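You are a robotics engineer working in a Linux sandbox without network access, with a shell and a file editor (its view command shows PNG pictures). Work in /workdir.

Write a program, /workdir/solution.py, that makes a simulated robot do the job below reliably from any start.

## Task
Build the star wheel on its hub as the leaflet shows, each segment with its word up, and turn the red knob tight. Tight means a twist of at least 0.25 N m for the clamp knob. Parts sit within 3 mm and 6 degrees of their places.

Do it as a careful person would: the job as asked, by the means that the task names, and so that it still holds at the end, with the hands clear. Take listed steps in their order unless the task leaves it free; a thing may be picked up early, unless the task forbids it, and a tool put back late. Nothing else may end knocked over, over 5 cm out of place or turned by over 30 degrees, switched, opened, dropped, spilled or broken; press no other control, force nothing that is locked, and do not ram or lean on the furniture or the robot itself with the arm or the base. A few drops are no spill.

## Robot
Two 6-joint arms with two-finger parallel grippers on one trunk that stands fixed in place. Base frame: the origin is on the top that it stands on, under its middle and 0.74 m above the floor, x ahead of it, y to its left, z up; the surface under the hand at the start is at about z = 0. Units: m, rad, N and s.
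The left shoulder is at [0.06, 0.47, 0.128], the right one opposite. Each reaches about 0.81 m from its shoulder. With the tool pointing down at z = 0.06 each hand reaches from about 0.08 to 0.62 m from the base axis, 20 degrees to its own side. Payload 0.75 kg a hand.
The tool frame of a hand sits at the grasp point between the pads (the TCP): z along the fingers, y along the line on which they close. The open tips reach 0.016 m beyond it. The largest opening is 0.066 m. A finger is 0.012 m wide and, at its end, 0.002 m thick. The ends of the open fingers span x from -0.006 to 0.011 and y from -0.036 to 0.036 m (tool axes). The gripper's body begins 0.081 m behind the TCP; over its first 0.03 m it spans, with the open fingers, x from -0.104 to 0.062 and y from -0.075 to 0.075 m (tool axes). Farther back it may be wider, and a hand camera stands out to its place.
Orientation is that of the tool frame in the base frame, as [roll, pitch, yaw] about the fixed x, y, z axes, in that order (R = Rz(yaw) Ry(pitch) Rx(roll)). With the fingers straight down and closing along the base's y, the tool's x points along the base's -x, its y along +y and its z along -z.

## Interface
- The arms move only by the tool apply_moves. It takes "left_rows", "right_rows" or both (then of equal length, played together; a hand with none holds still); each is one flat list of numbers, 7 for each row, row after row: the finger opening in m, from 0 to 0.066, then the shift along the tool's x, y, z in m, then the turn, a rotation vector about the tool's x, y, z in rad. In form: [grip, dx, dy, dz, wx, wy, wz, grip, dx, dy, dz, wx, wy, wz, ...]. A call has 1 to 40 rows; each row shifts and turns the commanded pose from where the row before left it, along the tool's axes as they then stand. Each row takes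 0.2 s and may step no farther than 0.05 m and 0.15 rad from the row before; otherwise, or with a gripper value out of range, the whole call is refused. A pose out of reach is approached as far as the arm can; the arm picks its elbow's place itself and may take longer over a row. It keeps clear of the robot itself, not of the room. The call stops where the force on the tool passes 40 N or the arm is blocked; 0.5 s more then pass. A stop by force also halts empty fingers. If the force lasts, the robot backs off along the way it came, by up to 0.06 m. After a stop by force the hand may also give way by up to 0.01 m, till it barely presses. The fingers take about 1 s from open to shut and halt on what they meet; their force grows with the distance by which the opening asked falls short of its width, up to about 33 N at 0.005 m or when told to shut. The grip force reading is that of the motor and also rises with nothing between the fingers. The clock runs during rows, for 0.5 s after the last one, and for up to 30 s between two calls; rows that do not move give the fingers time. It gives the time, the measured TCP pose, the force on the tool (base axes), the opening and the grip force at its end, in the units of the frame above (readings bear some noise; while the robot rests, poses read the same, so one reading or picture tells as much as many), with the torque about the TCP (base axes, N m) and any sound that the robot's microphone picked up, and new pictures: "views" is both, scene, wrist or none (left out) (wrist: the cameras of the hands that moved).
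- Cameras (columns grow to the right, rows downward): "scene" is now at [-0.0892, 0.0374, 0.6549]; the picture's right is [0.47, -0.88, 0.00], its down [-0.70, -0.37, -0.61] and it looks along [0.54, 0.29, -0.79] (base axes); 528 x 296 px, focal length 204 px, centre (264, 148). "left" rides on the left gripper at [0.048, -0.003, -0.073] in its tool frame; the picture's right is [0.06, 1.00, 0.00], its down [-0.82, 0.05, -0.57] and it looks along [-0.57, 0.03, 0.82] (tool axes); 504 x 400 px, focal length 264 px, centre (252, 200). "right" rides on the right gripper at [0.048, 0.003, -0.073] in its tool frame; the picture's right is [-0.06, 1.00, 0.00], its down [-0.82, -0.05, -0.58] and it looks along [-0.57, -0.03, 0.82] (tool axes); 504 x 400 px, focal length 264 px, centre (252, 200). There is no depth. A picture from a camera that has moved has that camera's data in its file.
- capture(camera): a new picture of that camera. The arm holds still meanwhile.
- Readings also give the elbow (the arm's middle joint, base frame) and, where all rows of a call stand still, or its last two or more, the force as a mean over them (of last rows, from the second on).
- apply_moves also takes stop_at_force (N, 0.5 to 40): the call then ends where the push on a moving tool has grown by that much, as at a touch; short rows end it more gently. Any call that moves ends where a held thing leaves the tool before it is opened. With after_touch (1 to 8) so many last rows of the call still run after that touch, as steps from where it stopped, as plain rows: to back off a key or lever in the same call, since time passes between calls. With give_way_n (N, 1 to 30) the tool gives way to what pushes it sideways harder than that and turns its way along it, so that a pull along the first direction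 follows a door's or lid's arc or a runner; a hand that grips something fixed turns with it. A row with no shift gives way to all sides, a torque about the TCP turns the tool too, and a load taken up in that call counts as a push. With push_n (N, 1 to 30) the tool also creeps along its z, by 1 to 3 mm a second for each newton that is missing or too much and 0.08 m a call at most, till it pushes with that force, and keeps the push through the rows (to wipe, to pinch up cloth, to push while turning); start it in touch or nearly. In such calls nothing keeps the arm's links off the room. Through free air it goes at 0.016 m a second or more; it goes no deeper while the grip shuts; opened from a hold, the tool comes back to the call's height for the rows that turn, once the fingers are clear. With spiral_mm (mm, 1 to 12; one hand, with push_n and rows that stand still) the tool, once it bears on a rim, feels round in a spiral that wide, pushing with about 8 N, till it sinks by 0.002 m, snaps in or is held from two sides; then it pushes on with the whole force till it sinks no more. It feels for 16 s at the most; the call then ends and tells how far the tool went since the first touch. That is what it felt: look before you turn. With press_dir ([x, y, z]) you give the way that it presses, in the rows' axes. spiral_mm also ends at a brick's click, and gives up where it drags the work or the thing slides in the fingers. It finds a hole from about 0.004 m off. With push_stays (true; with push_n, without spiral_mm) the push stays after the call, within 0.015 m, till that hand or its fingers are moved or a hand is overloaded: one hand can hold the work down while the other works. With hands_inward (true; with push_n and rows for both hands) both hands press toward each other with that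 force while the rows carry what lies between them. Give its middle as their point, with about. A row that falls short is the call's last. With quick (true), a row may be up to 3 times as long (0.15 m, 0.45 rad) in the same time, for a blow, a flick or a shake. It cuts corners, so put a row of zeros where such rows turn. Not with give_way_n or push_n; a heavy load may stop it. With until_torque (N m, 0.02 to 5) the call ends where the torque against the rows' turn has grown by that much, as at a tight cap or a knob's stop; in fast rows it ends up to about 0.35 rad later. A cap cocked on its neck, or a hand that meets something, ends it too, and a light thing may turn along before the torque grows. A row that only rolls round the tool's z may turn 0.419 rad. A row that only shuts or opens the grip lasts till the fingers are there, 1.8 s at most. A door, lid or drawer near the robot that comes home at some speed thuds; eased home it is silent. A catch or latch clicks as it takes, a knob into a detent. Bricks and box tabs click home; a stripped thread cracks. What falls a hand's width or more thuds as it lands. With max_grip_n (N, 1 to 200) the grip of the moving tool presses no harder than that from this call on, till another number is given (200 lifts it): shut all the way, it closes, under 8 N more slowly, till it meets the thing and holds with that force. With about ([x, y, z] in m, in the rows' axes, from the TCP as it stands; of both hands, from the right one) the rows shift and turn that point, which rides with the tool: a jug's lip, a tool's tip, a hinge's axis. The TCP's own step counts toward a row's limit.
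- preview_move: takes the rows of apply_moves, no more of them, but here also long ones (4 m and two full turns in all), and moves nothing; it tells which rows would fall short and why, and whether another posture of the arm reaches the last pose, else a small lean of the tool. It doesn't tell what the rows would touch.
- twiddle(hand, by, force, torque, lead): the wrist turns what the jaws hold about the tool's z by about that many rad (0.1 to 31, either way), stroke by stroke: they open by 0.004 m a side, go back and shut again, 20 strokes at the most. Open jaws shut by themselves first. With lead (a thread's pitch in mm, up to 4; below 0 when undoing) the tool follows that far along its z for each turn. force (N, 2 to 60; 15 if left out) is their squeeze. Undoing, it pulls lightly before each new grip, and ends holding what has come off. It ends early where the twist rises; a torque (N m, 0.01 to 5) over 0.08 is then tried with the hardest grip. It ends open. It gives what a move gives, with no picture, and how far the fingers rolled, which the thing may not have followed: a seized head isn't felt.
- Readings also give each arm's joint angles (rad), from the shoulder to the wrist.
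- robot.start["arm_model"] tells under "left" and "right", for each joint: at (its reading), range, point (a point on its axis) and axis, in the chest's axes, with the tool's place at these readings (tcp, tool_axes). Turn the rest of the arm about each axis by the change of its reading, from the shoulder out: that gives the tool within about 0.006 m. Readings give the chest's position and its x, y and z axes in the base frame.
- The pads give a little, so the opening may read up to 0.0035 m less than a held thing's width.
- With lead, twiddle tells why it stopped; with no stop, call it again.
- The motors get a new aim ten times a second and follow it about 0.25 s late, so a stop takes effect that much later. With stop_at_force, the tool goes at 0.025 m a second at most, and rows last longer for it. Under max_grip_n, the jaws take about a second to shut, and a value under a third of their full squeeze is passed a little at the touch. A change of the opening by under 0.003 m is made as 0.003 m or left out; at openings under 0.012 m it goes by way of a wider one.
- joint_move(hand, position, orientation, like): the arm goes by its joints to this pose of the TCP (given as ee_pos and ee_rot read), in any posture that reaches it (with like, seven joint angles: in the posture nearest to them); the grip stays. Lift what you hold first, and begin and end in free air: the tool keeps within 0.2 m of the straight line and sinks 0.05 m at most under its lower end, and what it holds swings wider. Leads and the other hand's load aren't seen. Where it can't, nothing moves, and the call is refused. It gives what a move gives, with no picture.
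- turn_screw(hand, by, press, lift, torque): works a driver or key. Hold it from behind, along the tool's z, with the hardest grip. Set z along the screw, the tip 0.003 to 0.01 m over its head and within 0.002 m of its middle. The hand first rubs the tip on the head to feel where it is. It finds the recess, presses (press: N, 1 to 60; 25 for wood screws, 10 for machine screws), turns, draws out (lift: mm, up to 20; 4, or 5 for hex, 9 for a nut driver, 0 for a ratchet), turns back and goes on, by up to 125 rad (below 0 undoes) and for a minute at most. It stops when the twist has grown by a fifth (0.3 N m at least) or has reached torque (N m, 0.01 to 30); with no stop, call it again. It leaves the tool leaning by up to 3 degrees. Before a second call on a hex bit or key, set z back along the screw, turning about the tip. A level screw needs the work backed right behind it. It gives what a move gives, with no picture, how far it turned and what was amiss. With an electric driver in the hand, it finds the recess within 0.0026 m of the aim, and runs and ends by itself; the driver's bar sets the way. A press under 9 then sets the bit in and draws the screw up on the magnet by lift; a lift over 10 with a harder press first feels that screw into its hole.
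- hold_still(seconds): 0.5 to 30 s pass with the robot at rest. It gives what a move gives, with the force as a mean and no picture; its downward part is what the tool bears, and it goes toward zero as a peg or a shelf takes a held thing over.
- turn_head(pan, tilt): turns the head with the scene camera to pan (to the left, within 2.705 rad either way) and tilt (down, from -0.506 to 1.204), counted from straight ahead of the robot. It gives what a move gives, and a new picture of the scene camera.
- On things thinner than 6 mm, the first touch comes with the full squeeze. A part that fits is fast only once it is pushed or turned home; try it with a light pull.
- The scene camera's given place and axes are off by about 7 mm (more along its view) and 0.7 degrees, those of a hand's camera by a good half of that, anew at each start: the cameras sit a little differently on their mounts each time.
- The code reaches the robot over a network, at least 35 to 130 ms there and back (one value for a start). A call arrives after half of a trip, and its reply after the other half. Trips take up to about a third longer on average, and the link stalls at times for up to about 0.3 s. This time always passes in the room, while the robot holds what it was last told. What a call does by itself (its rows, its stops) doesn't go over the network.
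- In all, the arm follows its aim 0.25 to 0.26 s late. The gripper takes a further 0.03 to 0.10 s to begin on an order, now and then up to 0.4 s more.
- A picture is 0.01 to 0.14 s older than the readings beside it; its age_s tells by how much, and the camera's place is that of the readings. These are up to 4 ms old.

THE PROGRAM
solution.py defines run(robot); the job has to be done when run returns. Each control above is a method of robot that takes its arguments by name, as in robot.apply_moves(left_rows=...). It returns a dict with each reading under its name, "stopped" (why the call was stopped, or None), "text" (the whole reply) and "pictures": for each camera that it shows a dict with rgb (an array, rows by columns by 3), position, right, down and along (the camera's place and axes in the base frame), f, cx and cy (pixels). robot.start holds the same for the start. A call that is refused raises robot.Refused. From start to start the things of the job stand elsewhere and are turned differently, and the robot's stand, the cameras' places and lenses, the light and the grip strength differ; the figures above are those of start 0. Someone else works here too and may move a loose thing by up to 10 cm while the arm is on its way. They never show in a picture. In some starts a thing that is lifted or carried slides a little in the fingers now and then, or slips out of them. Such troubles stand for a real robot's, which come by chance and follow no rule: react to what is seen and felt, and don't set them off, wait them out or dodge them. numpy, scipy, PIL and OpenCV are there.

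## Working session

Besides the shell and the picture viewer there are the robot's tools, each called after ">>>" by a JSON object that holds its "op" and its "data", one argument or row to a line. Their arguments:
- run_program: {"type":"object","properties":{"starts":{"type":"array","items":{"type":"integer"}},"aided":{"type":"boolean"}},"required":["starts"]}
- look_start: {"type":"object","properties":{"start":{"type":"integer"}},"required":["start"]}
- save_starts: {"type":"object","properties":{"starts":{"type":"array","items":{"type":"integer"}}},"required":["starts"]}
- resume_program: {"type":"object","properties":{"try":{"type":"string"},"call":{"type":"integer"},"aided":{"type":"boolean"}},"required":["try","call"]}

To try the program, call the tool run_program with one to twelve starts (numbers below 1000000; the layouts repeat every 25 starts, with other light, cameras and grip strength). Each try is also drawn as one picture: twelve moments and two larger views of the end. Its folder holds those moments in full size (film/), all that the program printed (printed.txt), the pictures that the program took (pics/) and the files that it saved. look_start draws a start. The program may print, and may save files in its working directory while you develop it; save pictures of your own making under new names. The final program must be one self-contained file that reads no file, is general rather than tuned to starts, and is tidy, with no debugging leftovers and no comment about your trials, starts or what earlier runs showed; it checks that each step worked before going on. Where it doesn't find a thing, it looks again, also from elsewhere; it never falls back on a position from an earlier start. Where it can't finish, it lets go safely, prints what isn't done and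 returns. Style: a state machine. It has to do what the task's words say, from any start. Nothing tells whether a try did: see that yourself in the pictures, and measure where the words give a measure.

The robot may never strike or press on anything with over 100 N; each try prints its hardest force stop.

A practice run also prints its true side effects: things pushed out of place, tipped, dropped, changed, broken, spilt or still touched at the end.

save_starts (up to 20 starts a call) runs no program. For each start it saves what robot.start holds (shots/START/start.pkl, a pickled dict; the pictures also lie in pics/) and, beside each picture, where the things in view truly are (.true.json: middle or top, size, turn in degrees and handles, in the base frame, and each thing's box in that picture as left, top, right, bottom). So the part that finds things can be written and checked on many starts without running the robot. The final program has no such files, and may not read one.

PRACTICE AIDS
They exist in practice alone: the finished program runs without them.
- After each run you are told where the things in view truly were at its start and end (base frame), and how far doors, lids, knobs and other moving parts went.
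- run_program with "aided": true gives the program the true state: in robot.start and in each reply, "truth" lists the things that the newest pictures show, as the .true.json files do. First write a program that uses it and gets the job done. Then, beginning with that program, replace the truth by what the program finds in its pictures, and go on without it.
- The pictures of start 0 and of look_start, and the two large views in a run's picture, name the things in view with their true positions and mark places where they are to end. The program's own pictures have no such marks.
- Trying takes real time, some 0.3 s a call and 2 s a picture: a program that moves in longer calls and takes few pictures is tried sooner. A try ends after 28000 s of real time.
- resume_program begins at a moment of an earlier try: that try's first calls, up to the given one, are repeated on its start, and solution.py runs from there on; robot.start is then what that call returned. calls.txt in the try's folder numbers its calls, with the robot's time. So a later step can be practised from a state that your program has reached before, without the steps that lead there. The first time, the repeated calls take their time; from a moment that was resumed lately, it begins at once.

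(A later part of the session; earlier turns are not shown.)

>>> {"op": "run_program", "data": {
  "starts": [12000,12001,12002,12003,12004,12005,12006,12007,12008,12009,12010,12011]
}}

```text
start 12000: the program ran to its end; ended at 815 s after 637 calls; force stops 0; side effects: none; picture: runs/054_start12000/film.png
truly, at the start (base frame, m): star wheel hub middle [0.367, 0.235, 0.046], turned -53.0 degrees; green star segment middle [0.2, 0.386, 0.007], turned -172.0 degrees; spacer block middle [0.27, 0.095, 0.014], turned 113.0 degrees; white star segment middle [0.241, -0.02, 0.006], turned 11.0 degrees; green star segment middle [0.329, 0.411, 0.007], turned -95.0 degrees; spacer block middle [0.491, 0.273, 0.014], turned 17.0 degrees; white star segment middle [0.379, -0.009, 0.006], turned 100.0 degrees; green star segment middle [0.449, 0.434, 0.007], turned 112.0 degrees; spacer block middle [0.234, 0.19, 0.014], turned -166.0 degrees; white star segment middle [0.503, 0.03, 0.006], turned -89.0 degrees; clamp knob middle [0.498, 0.147, 0.018], turned 88.0 degrees; solenoid coil middle [0.396, -0.268, 0.015], turned -90.0 degrees; valve island leaflet middle [0.666, -0.452, 0.133], turned -90.0 degrees; blue valve middle [0.292, -0.268, 0.013], turned -90.0 degrees; fittings block middle [0.432, -0.698, 0.01], turned -90.0 degrees; pressure gauge middle [0.46, -0.733, 0.039], turned -90.0 degrees
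truly, at the end (base frame, m): star wheel hub middle [0.364, 0.235, 0.046], turned -49.0 degrees; white star segment middle [0.402, 0.221, 0.07], turned 71.0 degrees; green star segment middle [0.332, 0.208, 0.029], turned -50.0 degrees; white star segment middle [0.356, 0.275, 0.07], turned -169.0 degrees; green star segment middle [0.356, 0.275, 0.029], turned -169.0 degrees; white star segment middle [0.333, 0.208, 0.07], turned -50.0 degrees; clamp knob middle [0.364, 0.235, 0.094], turned 83.0 degrees; solenoid coil middle [0.396, -0.268, 0.015], turned -90.0 degrees; valve island leaflet middle [0.666, -0.452, 0.133], turned -90.0 degrees; blue valve middle [0.292, -0.268, 0.013], turned -90.0 degrees; fittings block middle [0.432, -0.698, 0.01], turned -90.0 degrees; pressure gauge middle [0.46, -0.733, 0.039], turned -90.0 degrees; solenoid coil middle [0.396, -0.208, 0.015], turned -90.0 degrees; red valve middle [0.292, -0.208, 0.013], turned -90.0 degrees; solenoid coil middle [0.396, -0.148, 0.015], turned -90.0 degrees; green valve middle [0.292, -0.148, 0.013], turned -90.0 degrees
The green segment is no longer where it was.
GRASP: lifting ended early: stopped in row 5 (left hand): the held thing left the tool; the commanded pose is now the measured one
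The star wheel is built and its knob is tight (0.41 N m).

start 12001: the program ran to its end; ended at 835 s after 622 calls; force stops 0; side effects: none; picture: runs/054_start12001/film.png
truly, at the start (base frame, m): star wheel hub middle [0.473, 0.271, 0.046], turned 118.0 degrees; green star segment middle [0.202, 0.491, 0.007], turned -106.0 degrees; spacer block middle [0.167, 0.222, 0.014], turned -118.0 degrees; white star segment middle [0.203, 0.099, 0.006], turned -170.0 degrees; green star segment middle [0.3, 0.293, 0.007], turned -95.0 degrees; spacer block middle [0.419, 0.386, 0.014], turned -31.0 degrees; white star segment middle [0.362, 0.001, 0.006], turned -77.0 degrees; green star segment middle [0.405, 0.49, 0.007], turned -20.0 degrees; spacer block middle [0.176, 0.329, 0.014], turned -166.0 degrees; white star segment middle [0.491, -0.017, 0.006], turned 82.0 degrees; clamp knob middle [0.391, 0.147, 0.018], turned 101.0 degrees; solenoid coil middle [0.396, -0.268, 0.015], turned -90.0 degrees; valve island leaflet middle [0.666, -0.452, 0.133], turned -90.0 degrees; blue valve middle [0.292, -0.268, 0.013], turned -90.0 degrees; fittings block middle [0.432, -0.698, 0.01], turned -90.0 degrees; solenoid coil middle [0.396, -0.208, 0.015], turned -90.0 degrees
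truly, at the end (base frame, m): star wheel hub middle [0.47, 0.268, 0.046], turned 119.0 degrees; white star segment middle [0.436, 0.29, 0.07], turned -121.0 degrees; green star segment middle [0.435, 0.289, 0.029], turned -121.0 degrees; white star segment middle [0.47, 0.227, 0.07], turned -1.0 degrees; green star segment middle [0.47, 0.227, 0.029], turned -1.0 degrees; white star segment middle [0.506, 0.288, 0.07], turned 119.0 degrees; clamp knob middle [0.47, 0.268, 0.094], turned 132.0 degrees; solenoid coil middle [0.396, -0.268, 0.015], turned -90.0 degrees; valve island leaflet middle [0.666, -0.452, 0.133], turned -90.0 degrees; blue valve middle [0.292, -0.268, 0.013], turned -90.0 degrees; fittings block middle [0.432, -0.698, 0.01], turned -90.0 degrees; solenoid coil middle [0.396, -0.208, 0.015], turned -90.0 degrees; red valve middle [0.292, -0.208, 0.013], turned -90.0 degrees; solenoid coil middle [0.396, -0.148, 0.015], turned -90.0 degrees; green valve middle [0.292, -0.148, 0.013], turned -90.0 degrees
The star wheel is built and its knob is tight (0.41 N m).

start 12002: the program ran to its end; ended at 796 s after 595 calls; force stops 0; side effects: none; picture: runs/054_start12002/film.png
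truly, at the start (base frame, m): star wheel hub middle [0.306, 0.22, 0.046], turned -110.0 degrees; green star segment middle [0.287, 0.525, 0.007], turned -7.0 degrees; spacer block middle [0.204, 0.212, 0.014], turned -85.0 degrees; white star segment middle [0.138, -0.02, 0.006], turned 84.0 degrees; green star segment middle [0.043, 0.18, 0.007], turned -69.0 degrees; spacer block middle [0.175, 0.109, 0.014], turned -70.0 degrees; white star segment middle [0.272, -0.003, 0.006], turned -67.0 degrees; green star segment middle [0.321, 0.403, 0.007], turned -157.0 degrees; spacer block middle [0.434, 0.204, 0.014], turned -94.0 degrees; white star segment middle [0.395, 0.015, 0.006], turned -96.0 degrees; clamp knob middle [0.194, 0.389, 0.018], turned 112.0 degrees; valve island leaflet middle [0.566, -0.452, 0.133], turned -90.0 degrees; solenoid coil middle [0.296, -0.268, 0.015], turned -90.0 degrees; fittings block middle [0.332, -0.698, 0.01], turned -90.0 degrees; solenoid coil middle [0.296, -0.208, 0.015], turned -90.0 degrees; blue valve middle [0.192, -0.268, 0.013], turned -90.0 degrees
truly, at the end (base frame, m): star wheel hub middle [0.305, 0.222, 0.046], turned -107.0 degrees; green star segment middle [0.266, 0.234, 0.029], turned -107.0 degrees; white star segment middle [0.335, 0.25, 0.07], turned 133.0 degrees; green star segment middle [0.314, 0.182, 0.029], turned 13.0 degrees; white star segment middle [0.266, 0.234, 0.07], turned -107.0 degrees; white star segment middle [0.314, 0.182, 0.07], turned 13.0 degrees; clamp knob middle [0.305, 0.222, 0.094], turned 24.0 degrees; valve island leaflet middle [0.566, -0.452, 0.133], turned -90.0 degrees; solenoid coil middle [0.296, -0.268, 0.015], turned -90.0 degrees; fittings block middle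 [0.332, -0.698, 0.01], turned -90.0 degrees; solenoid coil middle [0.296, -0.208, 0.015], turned -90.0 degrees; blue valve middle [0.192, -0.268, 0.013], turned -90.0 degrees; red valve middle [0.192, -0.208, 0.013], turned -90.0 degrees; solenoid coil middle [0.296, -0.148, 0.015], turned -90.0 degrees; green valve middle [0.192, -0.148, 0.013], turned -90.0 degrees
The green segment is no longer where it was.
The star wheel is built and its knob is tight (0.48 N m).

start 12003: the program ran to its end; ended at 789 s after 608 calls; force stops 0; side effects: none; picture: runs/054_start12003/film.png
truly, at the start (base frame, m): star wheel hub middle [0.349, 0.173, 0.046], turned 113.0 degrees; green star segment middle [0.265, 0.49, 0.007], turned 79.0 degrees; spacer block middle [0.186, 0.198, 0.014], turned -28.0 degrees; white star segment middle [0.195, 0.087, 0.006], turned 170.0 degrees; green star segment middle [0.384, 0.427, 0.007], turned 88.0 degrees; spacer block middle [0.277, 0.296, 0.014], turned 12.0 degrees; white star segment middle [0.354, -0.001, 0.006], turned -86.0 degrees; green star segment middle [0.505, 0.432, 0.007], turned 109.0 degrees; spacer block middle [0.427, 0.306, 0.014], turned 163.0 degrees; white star segment middle [0.484, -0.029, 0.006], turned -99.0 degrees; clamp knob middle [0.525, 0.227, 0.018], turned 93.0 degrees; solenoid coil middle [0.396, -0.268, 0.015], turned -90.0 degrees; valve island leaflet middle [0.666, -0.452, 0.133], turned -90.0 degrees; blue valve middle [0.292, -0.268, 0.013], turned -90.0 degrees; fittings block middle [0.432, -0.698, 0.01], turned -90.0 degrees; pressure gauge middle [0.46, -0.733, 0.039], turned -90.0 degrees
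truly, at the end (base frame, m): star wheel hub middle [0.35, 0.172, 0.046], turned 117.0 degrees; green star segment middle [0.347, 0.131, 0.029], turned -3.0 degrees; white star segment middle [0.316, 0.194, 0.07], turned -123.0 degrees; green star segment middle [0.316, 0.194, 0.029], turned -123.0 degrees; white star segment middle [0.348, 0.131, 0.07], turned -3.0 degrees; white star segment middle [0.386, 0.19, 0.07], turned 117.0 degrees; clamp knob middle [0.35, 0.172, 0.094], turned 70.0 degrees; solenoid coil middle [0.396, -0.268, 0.015], turned -90.0 degrees; valve island leaflet middle [0.666, -0.452, 0.133], turned -90.0 degrees; blue valve middle [0.292, -0.268, 0.013], turned -90.0 degrees; fittings block middle [0.432, -0.698, 0.01], turned -90.0 degrees; pressure gauge middle [0.46, -0.733, 0.039], turned -90.0 degrees; solenoid coil middle [0.396, -0.208, 0.015], turned -90.0 degrees; red valve middle [0.292, -0.208, 0.013], turned -90.0 degrees; solenoid coil middle [0.396, -0.148, 0.015], turned -90.0 degrees; green valve middle [0.292, -0.148, 0.013], turned -90.0 degrees
The star wheel is built and its knob is tight (0.41 N m).

start 12004: the program ran to its end; ended at 852 s after 641 calls; force stops 0; side effects: none; picture: runs/054_start12004/film.png
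truly, at the start (base frame, m): star wheel hub middle [0.139, 0.335, 0.046], turned -53.0 degrees; green star segment middle [0.308, 0.481, 0.007], turned -98.0 degrees; spacer block middle [0.318, 0.01, 0.014], turned 102.0 degrees; white star segment middle [0.214, -0.045, 0.006], turned -54.0 degrees; green star segment middle [0.468, 0.311, 0.007], turned -33.0 degrees; spacer block middle [0.319, 0.342, 0.014], turned 18.0 degrees; white star segment middle [0.363, 0.157, 0.006], turned -95.0 degrees; green star segment middle [0.519, 0.509, 0.007], turned 85.0 degrees; spacer block middle [0.343, 0.269, 0.014], turned 174.0 degrees; white star segment middle [0.46, -0.026, 0.006], turned -39.0 degrees; clamp knob middle [0.488, 0.183, 0.018], turned -148.0 degrees; solenoid coil middle [0.396, -0.268, 0.015], turned -90.0 degrees; valve island leaflet middle [0.666, -0.452, 0.133], turned -90.0 degrees; blue valve middle [0.292, -0.268, 0.013], turned -90.0 degrees; fittings block middle [0.432, -0.698, 0.01], turned -90.0 degrees; solenoid coil middle [0.396, -0.208, 0.015], turned -90.0 degrees
truly, at the end (base frame, m): star wheel hub middle [0.231, 0.247, 0.046], turned -51.0 degrees; white star segment middle [0.269, 0.232, 0.07], turned 69.0 degrees; green star segment middle [0.199, 0.221, 0.029], turned -51.0 degrees; white star segment middle [0.199, 0.221, 0.07], turned -51.0 degrees; white star segment middle [0.225, 0.288, 0.07], turned -171.0 degrees; clamp knob middle [0.231, 0.247, 0.094], turned -160.0 degrees; solenoid coil middle [0.396, -0.268, 0.015], turned -90.0 degrees; valve island leaflet middle [0.666, -0.452, 0.133], turned -90.0 degrees; blue valve middle [0.292, -0.268, 0.013], turned -90.0 degrees; fittings block middle [0.432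, -0.698, 0.01], turned -90.0 degrees; pressure gauge middle [0.46, -0.733, 0.039], turned -90.0 degrees; solenoid coil middle [0.396, -0.208, 0.015], turned -90.0 degrees; red valve middle [0.292, -0.208, 0.013], turned -90.0 degrees; solenoid coil middle [0.396, -0.148, 0.015], turned -90.0 degrees; green valve middle [0.292, -0.148, 0.013], turned -90.0 degrees
The star wheel is built and its knob is tight (0.41 N m).

start 12005: the program ran to its end; ended at 833 s after 601 calls; force stops 0; side effects: none; picture: runs/054_start12005/film.png
truly, at the start (base frame, m): star wheel hub middle [0.305, 0.245, 0.046], turned -98.0 degrees; green star segment middle [0.227, 0.48, 0.007], turned -172.0 degrees; spacer block middle [0.187, 0.26, 0.014], turned 119.0 degrees; white star segment middle [0.263, 0.084, 0.006], turned 85.0 degrees; green star segment middle [0.384, 0.397, 0.007], turned -94.0 degrees; spacer block middle [0.276, 0.361, 0.014], turned -99.0 degrees; white star segment middle [0.358, -0.015, 0.006], turned -84.0 degrees; green star segment middle [0.488, 0.491, 0.007], turned 106.0 degrees; spacer block middle [0.466, 0.121, 0.014], turned -41.0 degrees; white star segment middle [0.475, 0.0, 0.006], turned -89.0 degrees; clamp knob middle [0.513, 0.25, 0.018], turned 100.0 degrees; solenoid coil middle [0.396, -0.268, 0.015], turned -90.0 degrees; valve island leaflet middle [0.666, -0.452, 0.133], turned -90.0 degrees; blue valve middle [0.292, -0.268, 0.013], turned -90.0 degrees; fittings block middle [0.432, -0.698, 0.01], turned -90.0 degrees; pressure gauge middle [0.46, -0.733, 0.039], turned -90.0 degrees
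truly, at the end (base frame, m): star wheel hub middle [0.306, 0.246, 0.046], turned -95.0 degrees; green star segment middle [0.323, 0.21, 0.029], turned 25.0 degrees; white star segment middle [0.329, 0.28, 0.07], turned 146.0 degrees; green star segment middle [0.265, 0.25, 0.029], turned -94.0 degrees; white star segment middle [0.265, 0.25, 0.07], turned -95.0 degrees; white star segment middle [0.323, 0.209, 0.07], turned 25.0 degrees; clamp knob middle [0.306, 0.246, 0.094], turned 98.0 degrees; solenoid coil middle [0.396, -0.268, 0.015], turned -90.0 degrees; valve island leaflet middle [0.666, -0.452, 0.133], turned -90.0 degrees; blue valve middle [0.292, -0.268, 0.013], turned -90.0 degrees; fittings block middle [0.432, -0.698, 0.01], turned -90.0 degrees; pressure gauge middle [0.46, -0.733, 0.039], turned -90.0 degrees; solenoid coil middle [0.396, -0.208, 0.015], turned -90.0 degrees; red valve middle [0.292, -0.208, 0.013], turned -90.0 degrees; solenoid coil middle [0.396, -0.148, 0.015], turned -90.0 degrees; green valve middle [0.292, -0.148, 0.013], turned -90.0 degrees
The star wheel is built and its knob is tight (0.43 N m).

start 12006: the program ran to its end; ended at 756 s after 589 calls; force stops 0; side effects: none; picture: runs/054_start12006/film.png
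truly, at the start (base frame, m): star wheel hub middle [0.351, 0.222, 0.046], turned -9.0 degrees; green star segment middle [0.253, 0.435, 0.007], turned 81.0 degrees; spacer block middle [0.227, 0.169, 0.014], turned 175.0 degrees; white star segment middle [0.27, 0.018, 0.006], turned -59.0 degrees; green star segment middle [0.368, 0.392, 0.007], turned -111.0 degrees; spacer block middle [0.186, 0.231, 0.014], turned -21.0 degrees; white star segment middle [0.384, 0.007, 0.006], turned -93.0 degrees; green star segment middle [0.488, 0.449, 0.007], turned -79.0 degrees; spacer block middle [0.483, 0.263, 0.014], turned -169.0 degrees; white star segment middle [0.488, -0.019, 0.006], turned -104.0 degrees; clamp knob middle [0.476, 0.153, 0.018], turned 157.0 degrees; solenoid coil middle [0.396, -0.268, 0.015], turned -90.0 degrees; valve island leaflet middle [0.666, -0.452, 0.133], turned -90.0 degrees; blue valve middle [0.292, -0.268, 0.013], turned -90.0 degrees; fittings block middle [0.432, -0.698, 0.01], turned -90.0 degrees; pressure gauge middle [0.46, -0.733, 0.039], turned -90.0 degrees
truly, at the end (base frame, m): star wheel hub middle [0.348, 0.224, 0.046], turned -8.0 degrees; green star segment middle [0.342, 0.184, 0.029], turned -9.0 degrees; white star segment middle [0.342, 0.184, 0.07], turned -8.0 degrees; white star segment middle [0.316, 0.25, 0.07], turned -128.0 degrees; green star segment middle [0.316, 0.25, 0.029], turned -128.0 degrees; white star segment middle [0.386, 0.239, 0.07], turned 112.0 degrees; clamp knob middle [0.348, 0.224, 0.094], turned 123.0 degrees; solenoid coil middle [0.396, -0.268, 0.015], turned -90.0 degrees; valve island leaflet middle [0.666, -0.452, 0.133], turned -90.0 degrees; blue valve middle [0.292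, -0.268, 0.013], turned -90.0 degrees; fittings block middle [0.432, -0.698, 0.01], turned -90.0 degrees; pressure gauge middle [0.46, -0.733, 0.039], turned -90.0 degrees; solenoid coil middle [0.396, -0.208, 0.015], turned -90.0 degrees; red valve middle [0.292, -0.208, 0.013], turned -90.0 degrees; solenoid coil middle [0.396, -0.148, 0.015], turned -90.0 degrees; green valve middle [0.292, -0.148, 0.013], turned -90.0 degrees
The star wheel is built and its knob is tight (0.43 N m).

start 12007: the program ran to its end; ended at 887 s after 684 calls; force stops 0; side effects: none; picture: runs/054_start12007/film.png
truly, at the start (base frame, m): star wheel hub middle [0.373, 0.199, 0.046], turned -82.0 degrees; green star segment middle [0.205, 0.388, 0.007], turned 164.0 degrees; spacer block middle [0.219, 0.208, 0.014], turned 139.0 degrees; white star segment middle [0.158, -0.005, 0.006], turned 155.0 degrees; green star segment middle [0.356, 0.359, 0.007], turned -107.0 degrees; spacer block middle [0.146, 0.121, 0.014], turned -95.0 degrees; white star segment middle [0.326, 0.036, 0.006], turned -86.0 degrees; green star segment middle [0.491, 0.497, 0.007], turned 103.0 degrees; spacer block middle [0.492, 0.159, 0.014], turned -140.0 degrees; white star segment middle [0.447, 0.038, 0.006], turned -113.0 degrees; clamp knob middle [0.486, 0.38, 0.018], turned 178.0 degrees; solenoid coil middle [0.396, -0.268, 0.015], turned -90.0 degrees; valve island leaflet middle [0.666, -0.452, 0.133], turned -90.0 degrees; blue valve middle [0.292, -0.268, 0.013], turned -90.0 degrees; fittings block middle [0.432, -0.698, 0.01], turned -90.0 degrees; pressure gauge middle [0.46, -0.733, 0.039], turned -90.0 degrees
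truly, at the end (base frame, m): star wheel hub middle [0.371, 0.2, 0.046], turned -79.0 degrees; green star segment middle [0.385, 0.239, 0.029], turned 160.0 degrees; white star segment middle [0.385, 0.239, 0.07], turned 160.0 degrees; green star segment middle [0.331, 0.193, 0.029], turned -80.0 degrees; white star segment middle [0.332, 0.192, 0.07], turned -79.0 degrees; white star segment middle [0.398, 0.169, 0.07], turned 41.0 degrees; clamp knob middle [0.371, 0.2, 0.094], turned 111.0 degrees; solenoid coil middle [0.396, -0.268, 0.015], turned -90.0 degrees; valve island leaflet middle [0.666, -0.452, 0.133], turned -90.0 degrees; blue valve middle [0.292, -0.268, 0.013], turned -90.0 degrees; fittings block middle [0.432, -0.698, 0.01], turned -90.0 degrees; pressure gauge middle [0.46, -0.733, 0.039], turned -90.0 degrees; solenoid coil middle [0.396, -0.208, 0.015], turned -90.0 degrees; red valve middle [0.292, -0.208, 0.013], turned -90.0 degrees; solenoid coil middle [0.396, -0.148, 0.015], turned -90.0 degrees; green valve middle [0.292, -0.148, 0.013], turned -90.0 degrees
The knob is no longer where it was.
GRASP: lifting ended early: stopped in row 5 (left hand): the held thing left the tool; the commanded pose is now the measured one
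The star wheel is built and its knob is tight (0.42 N m).

start 12008: the program ran to its end; ended at 898 s after 693 calls; force stops 0; side effects: none; picture: runs/054_start12008/film.png
truly, at the start (base frame, m): star wheel hub middle [0.377, 0.222, 0.046], turned -90.0 degrees; green star segment middle [0.241, 0.486, 0.007], turned -60.0 degrees; spacer block middle [0.263, 0.301, 0.014], turned -102.0 degrees; white star segment middle [0.192, 0.049, 0.006], turned 124.0 degrees; green star segment middle [0.173, 0.332, 0.007], turned -97.0 degrees; spacer block middle [0.243, 0.187, 0.014], turned -125.0 degrees; white star segment middle [0.33, 0.0, 0.006], turned -91.0 degrees; green star segment middle [0.405, 0.466, 0.007], turned 5.0 degrees; spacer block middle [0.427, 0.329, 0.014], turned 55.0 degrees; white star segment middle [0.463, -0.029, 0.006], turned -103.0 degrees; clamp knob middle [0.484, 0.204, 0.018], turned -71.0 degrees; solenoid coil middle [0.396, -0.268, 0.015], turned -90.0 degrees; valve island leaflet middle [0.666, -0.452, 0.133], turned -90.0 degrees; blue valve middle [0.292, -0.268, 0.013], turned -90.0 degrees; fittings block middle [0.432, -0.698, 0.01], turned -90.0 degrees; pressure gauge middle [0.46, -0.733, 0.039], turned -90.0 degrees
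truly, at the end (base frame, m): star wheel hub middle [0.376, 0.224, 0.046], turned -88.0 degrees; white star segment middle [0.394, 0.26, 0.07], turned 153.0 degrees; green star segment middle [0.398, 0.189, 0.029], turned 32.0 degrees; white star segment middle [0.335, 0.222, 0.07], turned -88.0 degrees; green star segment middle [0.335, 0.222, 0.029], turned -87.0 degrees; white star segment middle [0.398, 0.19, 0.07], turned 33.0 degrees; clamp knob middle [0.376, 0.224, 0.094], turned -76.0 degrees; solenoid coil middle [0.396, -0.268, 0.015], turned -90.0 degrees; valve island leaflet middle [0.666, -0.452, 0.133], turned -90.0 degrees; blue valve middle [0.292, -0.268, 0.013], turned -90.0 degrees; fittings block middle [0.432, -0.698, 0.01], turned -90.0 degrees; pressure gauge middle [0.46, -0.733, 0.039], turned -90.0 degrees; solenoid coil middle [0.396, -0.208, 0.015], turned -90.0 degrees; red valve middle [0.292, -0.208, 0.013], turned -90.0 degrees; solenoid coil middle [0.396, -0.148, 0.015], turned -90.0 degrees; green valve middle [0.292, -0.148, 0.013], turned -90.0 degrees
The green segment is no longer where it was.
GRASP: lifting ended early: stopped in row 5 (left hand): the held thing left the tool; the commanded pose is now the measured one
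GRASP: lifting ended early: stopped in row 5 (left hand): the held thing left the tool; the commanded pose is now the measured one
The star wheel is built and its knob is tight (0.41 N m).

start 12009: the program ran to its end; ended at 843 s after 621 calls; force stops 0; side effects: none; picture: runs/054_start12009/film.png
truly, at the start (base frame, m): star wheel hub middle [0.356, 0.163, 0.046], turned -81.0 degrees; green star segment middle [0.127, 0.251, 0.007], turned -110.0 degrees; spacer block middle [0.195, 0.068, 0.014], turned -153.0 degrees; white star segment middle [0.295, 0.018, 0.006], turned -93.0 degrees; green star segment middle [0.368, 0.398, 0.007], turned -99.0 degrees; spacer block middle [0.207, 0.438, 0.014], turned 121.0 degrees; white star segment middle [0.383, 0.022, 0.006], turned -93.0 degrees; green star segment middle [0.499, 0.468, 0.007], turned -74.0 degrees; spacer block middle [0.482, 0.299, 0.014], turned 23.0 degrees; white star segment middle [0.493, 0.038, 0.006], turned -61.0 degrees; clamp knob middle [0.496, 0.191, 0.018], turned -135.0 degrees; solenoid coil middle [0.396, -0.268, 0.015], turned -90.0 degrees; valve island leaflet middle [0.666, -0.452, 0.133], turned -90.0 degrees; fittings block middle [0.432, -0.698, 0.01], turned -90.0 degrees; blue valve middle [0.292, -0.268, 0.013], turned -90.0 degrees; pressure gauge middle [0.46, -0.733, 0.039], turned -90.0 degrees
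truly, at the end (base frame, m): star wheel hub middle [0.355, 0.163, 0.046], turned -79.0 degrees; white star segment middle [0.315, 0.156, 0.07], turned -79.0 degrees; green star segment middle [0.368, 0.202, 0.029], turned 161.0 degrees; white star segment middle [0.369, 0.202, 0.07], turned 161.0 degrees; green star segment middle [0.315, 0.156, 0.029], turned -79.0 degrees; white star segment middle [0.382, 0.132, 0.07], turned 40.0 degrees; clamp knob middle [0.355, 0.163, 0.094], turned 171.0 degrees; solenoid coil middle [0.396, -0.268, 0.015], turned -90.0 degrees; valve island leaflet middle [0.666, -0.452, 0.133], turned -90.0 degrees; fittings block middle [0.432, -0.698, 0.01], turned -90.0 degrees; blue valve middle [0.292, -0.268, 0.013], turned -90.0 degrees; pressure gauge middle [0.46, -0.733, 0.039], turned -90.0 degrees; solenoid coil middle [0.396, -0.208, 0.015], turned -90.0 degrees; red valve middle [0.292, -0.208, 0.013], turned -90.0 degrees; solenoid coil middle [0.396, -0.148, 0.015], turned -90.0 degrees; green valve middle [0.292, -0.148, 0.013], turned -90.0 degrees
The spacer is no longer where it was.
The star wheel is built and its knob is tight (0.45 N m).

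start 12010: the program ran to its end; ended at 918 s after 649 calls; force stops 0; side effects: none; picture: runs/054_start12010/film.png
truly, at the start (base frame, m): star wheel hub middle [0.337, 0.251, 0.046], turned -72.0 degrees; green star segment middle [0.22, 0.467, 0.007], turned -112.0 degrees; spacer block middle [0.145, 0.239, 0.014], turned -153.0 degrees; white star segment middle [0.155, 0.059, 0.006], turned -3.0 degrees; green star segment middle [0.418, 0.383, 0.007], turned 174.0 degrees; spacer block middle [0.172, 0.336, 0.014], turned 132.0 degrees; white star segment middle [0.308, 0.022, 0.006], turned -71.0 degrees; green star segment middle [0.499, 0.512, 0.007], turned 16.0 degrees; spacer block middle [0.489, 0.291, 0.014], turned -112.0 degrees; white star segment middle [0.454, -0.01, 0.006], turned -70.0 degrees; clamp knob middle [0.462, 0.195, 0.018], turned -78.0 degrees; solenoid coil middle [0.396, -0.268, 0.015], turned -90.0 degrees; valve island leaflet middle [0.666, -0.452, 0.133], turned -90.0 degrees; blue valve middle [0.292, -0.268, 0.013], turned -90.0 degrees; fittings block middle [0.432, -0.698, 0.01], turned -90.0 degrees; pressure gauge middle [0.46, -0.733, 0.039], turned -90.0 degrees
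truly, at the end (base frame, m): star wheel hub middle [0.335, 0.254, 0.046], turned -69.0 degrees; white star segment middle [0.341, 0.294, 0.07], turned 171.0 degrees; white star segment middle [0.297, 0.239, 0.07], turned -69.0 degrees; green star segment middle [0.297, 0.239, 0.029], turned -69.0 degrees; white star segment middle [0.367, 0.228, 0.07], turned 51.0 degrees; clamp knob middle [0.335, 0.254, 0.094], turned -116.0 degrees; solenoid coil middle [0.396, -0.268, 0.015], turned -90.0 degrees; valve island leaflet middle [0.666, -0.452, 0.133], turned -90.0 degrees; blue valve middle [0.292, -0.268, 0.013], turned -90.0 degrees; fittings block middle [0.432, -0.698, 0.01], turned -90.0 degrees; pressure gauge middle [0.46, -0.733, 0.039], turned -90.0 degrees; solenoid coil middle [0.396, -0.208, 0.015], turned -90.0 degrees; red valve middle [0.292, -0.208, 0.013], turned -90.0 degrees; solenoid coil middle [0.396, -0.148, 0.015], turned -90.0 degrees; green valve middle [0.292, -0.148, 0.013], turned -90.0 degrees
INSERT: a move ended early: stopped in row 6 (left hand): the held thing left the tool; the commanded pose is now the measured one
GRASP: lifting ended early: stopped in row 5 (left hand): the held thing left the tool; the commanded pose is now the measured one
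The star wheel is built and its knob is tight (0.41 N m).

start 12011: the program ran to its end; ended at 765 s after 581 calls; force stops 0; side effects: none; picture: runs/054_start12011/film.png
truly, at the start (base frame, m): star wheel hub middle [0.354, 0.191, 0.046], turned -14.0 degrees; green star segment middle [0.223, 0.47, 0.007], turned 82.0 degrees; spacer block middle [0.174, 0.268, 0.014], turned -145.0 degrees; white star segment middle [0.24, -0.02, 0.006], turned -171.0 degrees; green star segment middle [0.371, 0.395, 0.007], turned -87.0 degrees; spacer block middle [0.169, 0.109, 0.014], turned -101.0 degrees; white star segment middle [0.368, 0.0, 0.006], turned -83.0 degrees; green star segment middle [0.475, 0.44, 0.007], turned -91.0 degrees; spacer block middle [0.479, 0.327, 0.014], turned 169.0 degrees; white star segment middle [0.466, -0.024, 0.006], turned -92.0 degrees; clamp knob middle [0.478, 0.234, 0.018], turned 71.0 degrees; solenoid coil middle [0.396, -0.268, 0.015], turned -90.0 degrees; valve island leaflet middle [0.666, -0.452, 0.133], turned -90.0 degrees; blue valve middle [0.292, -0.268, 0.013], turned -90.0 degrees; fittings block middle [0.432, -0.698, 0.01], turned -90.0 degrees; solenoid coil middle [0.396, -0.208, 0.015], turned -90.0 degrees
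truly, at the end (base frame, m): star wheel hub middle [0.355, 0.192, 0.046], turned -10.0 degrees; white star segment middle [0.323, 0.217, 0.07], turned -129.0 degrees; green star segment middle [0.348, 0.151, 0.029], turned -9.0 degrees; white star segment middle [0.348, 0.151, 0.07], turned -9.0 degrees; green star segment middle [0.323, 0.218, 0.029], turned -129.0 degrees; white star segment middle [0.393, 0.206, 0.07], turned 111.0 degrees; clamp knob middle [0.355, 0.192, 0.094], turned 63.0 degrees; solenoid coil middle [0.396, -0.268, 0.015], turned -90.0 degrees; valve island leaflet middle [0.666, -0.452, 0.133], turned -90.0 degrees; blue valve middle [0.292, -0.268, 0.013], turned -90.0 degrees; fittings block middle [0.432, -0.698, 0.01], turned -90.0 degrees; solenoid coil middle [0.396, -0.208, 0.015], turned -90.0 degrees; red valve middle [0.292, -0.208, 0.013], turned -90.0 degrees; solenoid coil middle [0.396, -0.148, 0.015], turned -90.0 degrees; green valve middle [0.292, -0.148, 0.013], turned -90.0 degrees
The star wheel is built and its knob is tight (0.41 N m).
```

```bash
cd /workdir && python3 tools/words.py 054 && cat tools/teeth.py | head -40
```

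```text
import sys,glob,cv2,numpy as np,os,json
S=120;R=0.026
g=(np.arange(S)-S/2+.5)/S*2*R;X,Y=np.meshgrid(g,-g)
def green(o):
    h=cv2.cvtColor(cv2.GaussianBlur(o,(0,0),1.2),cv2.COLOR_BGR2HSV).astype(int)
    return (h[...,0]>55)&(h[...,0]<92)&(h[...,1]>105)&(h[...,2]>45)
def top(f,im,xy,z):
    c=json.load(open(f[:-3]+'json'));P=np.stack([X+xy[0],Y+xy[1],X*0+z],-1)-c['position']
    d=np.maximum(P@c['along'],1e-3);u=c['cx']+c['f']*(P@c['right'])/d;v=c['cy']+c['f']*(P@c['down'])/d
    o=cv2.remap(im,u.astype(np.float32),v.astype(np.float32),cv2.INTER_CUBIC)
    p=P[S//2,S//2];steep=-p[2]/np.linalg.norm(p)
    return o,green(o)[np.hypot(X,Y)<0.016].mean()*(o.max(2)>0).mean()*steep
cells=[]
for a in sys.argv[2:]:
    s,x,y,yaw=a.split(',');d=f'/workdir/runs/{sys.argv[1]}_start{s}'
    fs=sorted(glob.glob(d+'/pics/*_left.png'),key=lambda f:int(os.path.basename(f).split('_')[0]))
    fs=fs[int(len(fs)*0.42):];ims=[cv2.imread(f) for f in fs];row=[]
    for k in range(3):
        t=np.radians(float(yaw)-90+120*k);xy=(float(x)+0.06*np.cos(t),float(y)+0.06*np.sin(t))
        row+=[o.copy() for o,_ in sorted((top(f,i,xy,0.036) for f,i in zip(fs,ims)),key=lambda r:-r[1])[:2]]
    cv2.putText(row[0],s,(2,14),0,0.5,(0,255,255),2);cells.append(np.hstack(row))
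cv2.imwrite('/workdir/view/a.png',np.vstack(cells))
```

View /workdir/view/a.png

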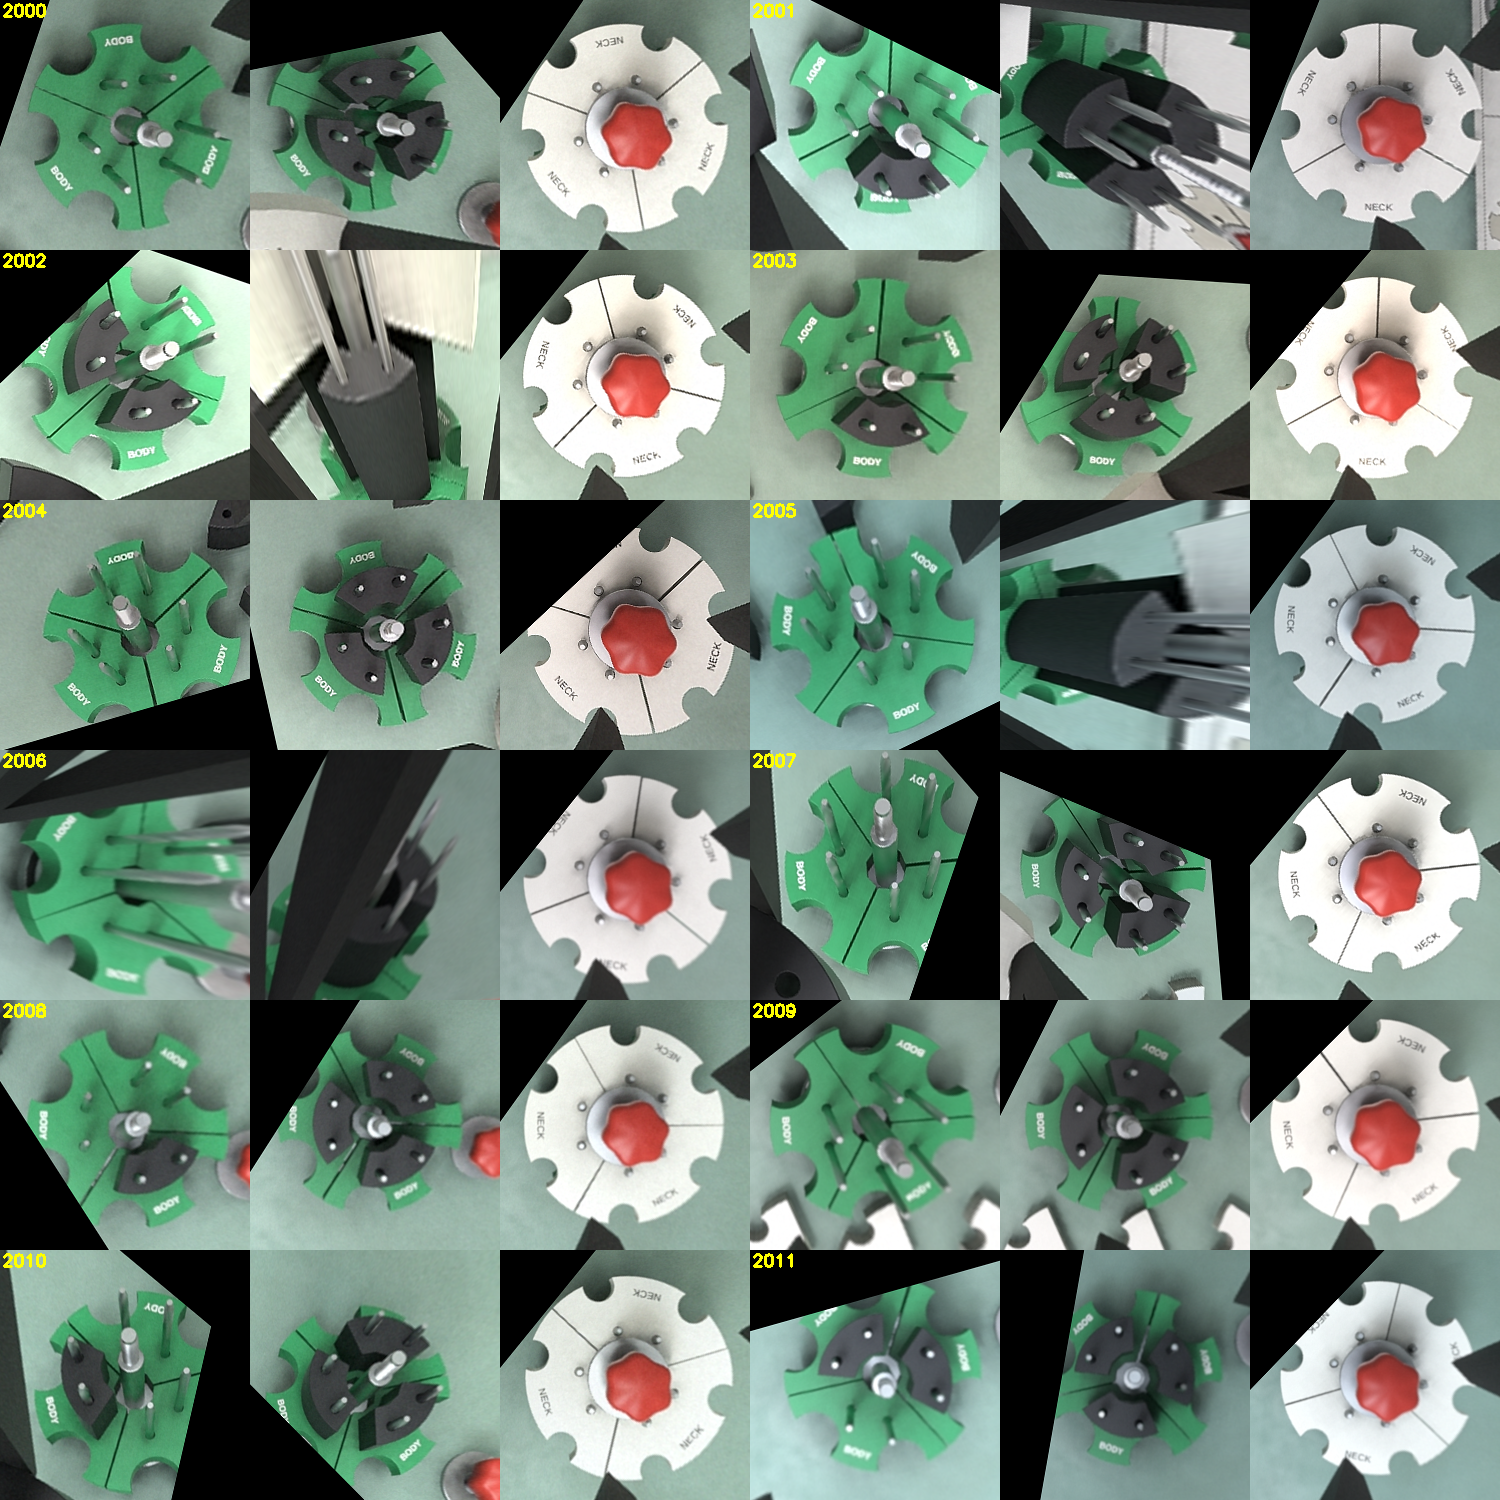

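```bash
cd /workdir && python3 tools/teeth.py 054 12000,0.364,0.235,-49 12001,0.47,0.268,119 12002,0.305,0.222,-107 12003,0.35,0.172,117 12004,0.231,0.247,-51 12005,0.306,0.246,-95 12006,0.348,0.224,-8 12007,0.371,0.2,-79 12008,0.376,0.224,-88 12009,0.355,0.163,-79 12010,0.335,0.254,-69 12011,0.355,0.192,-10
```

```text
(no output)
```

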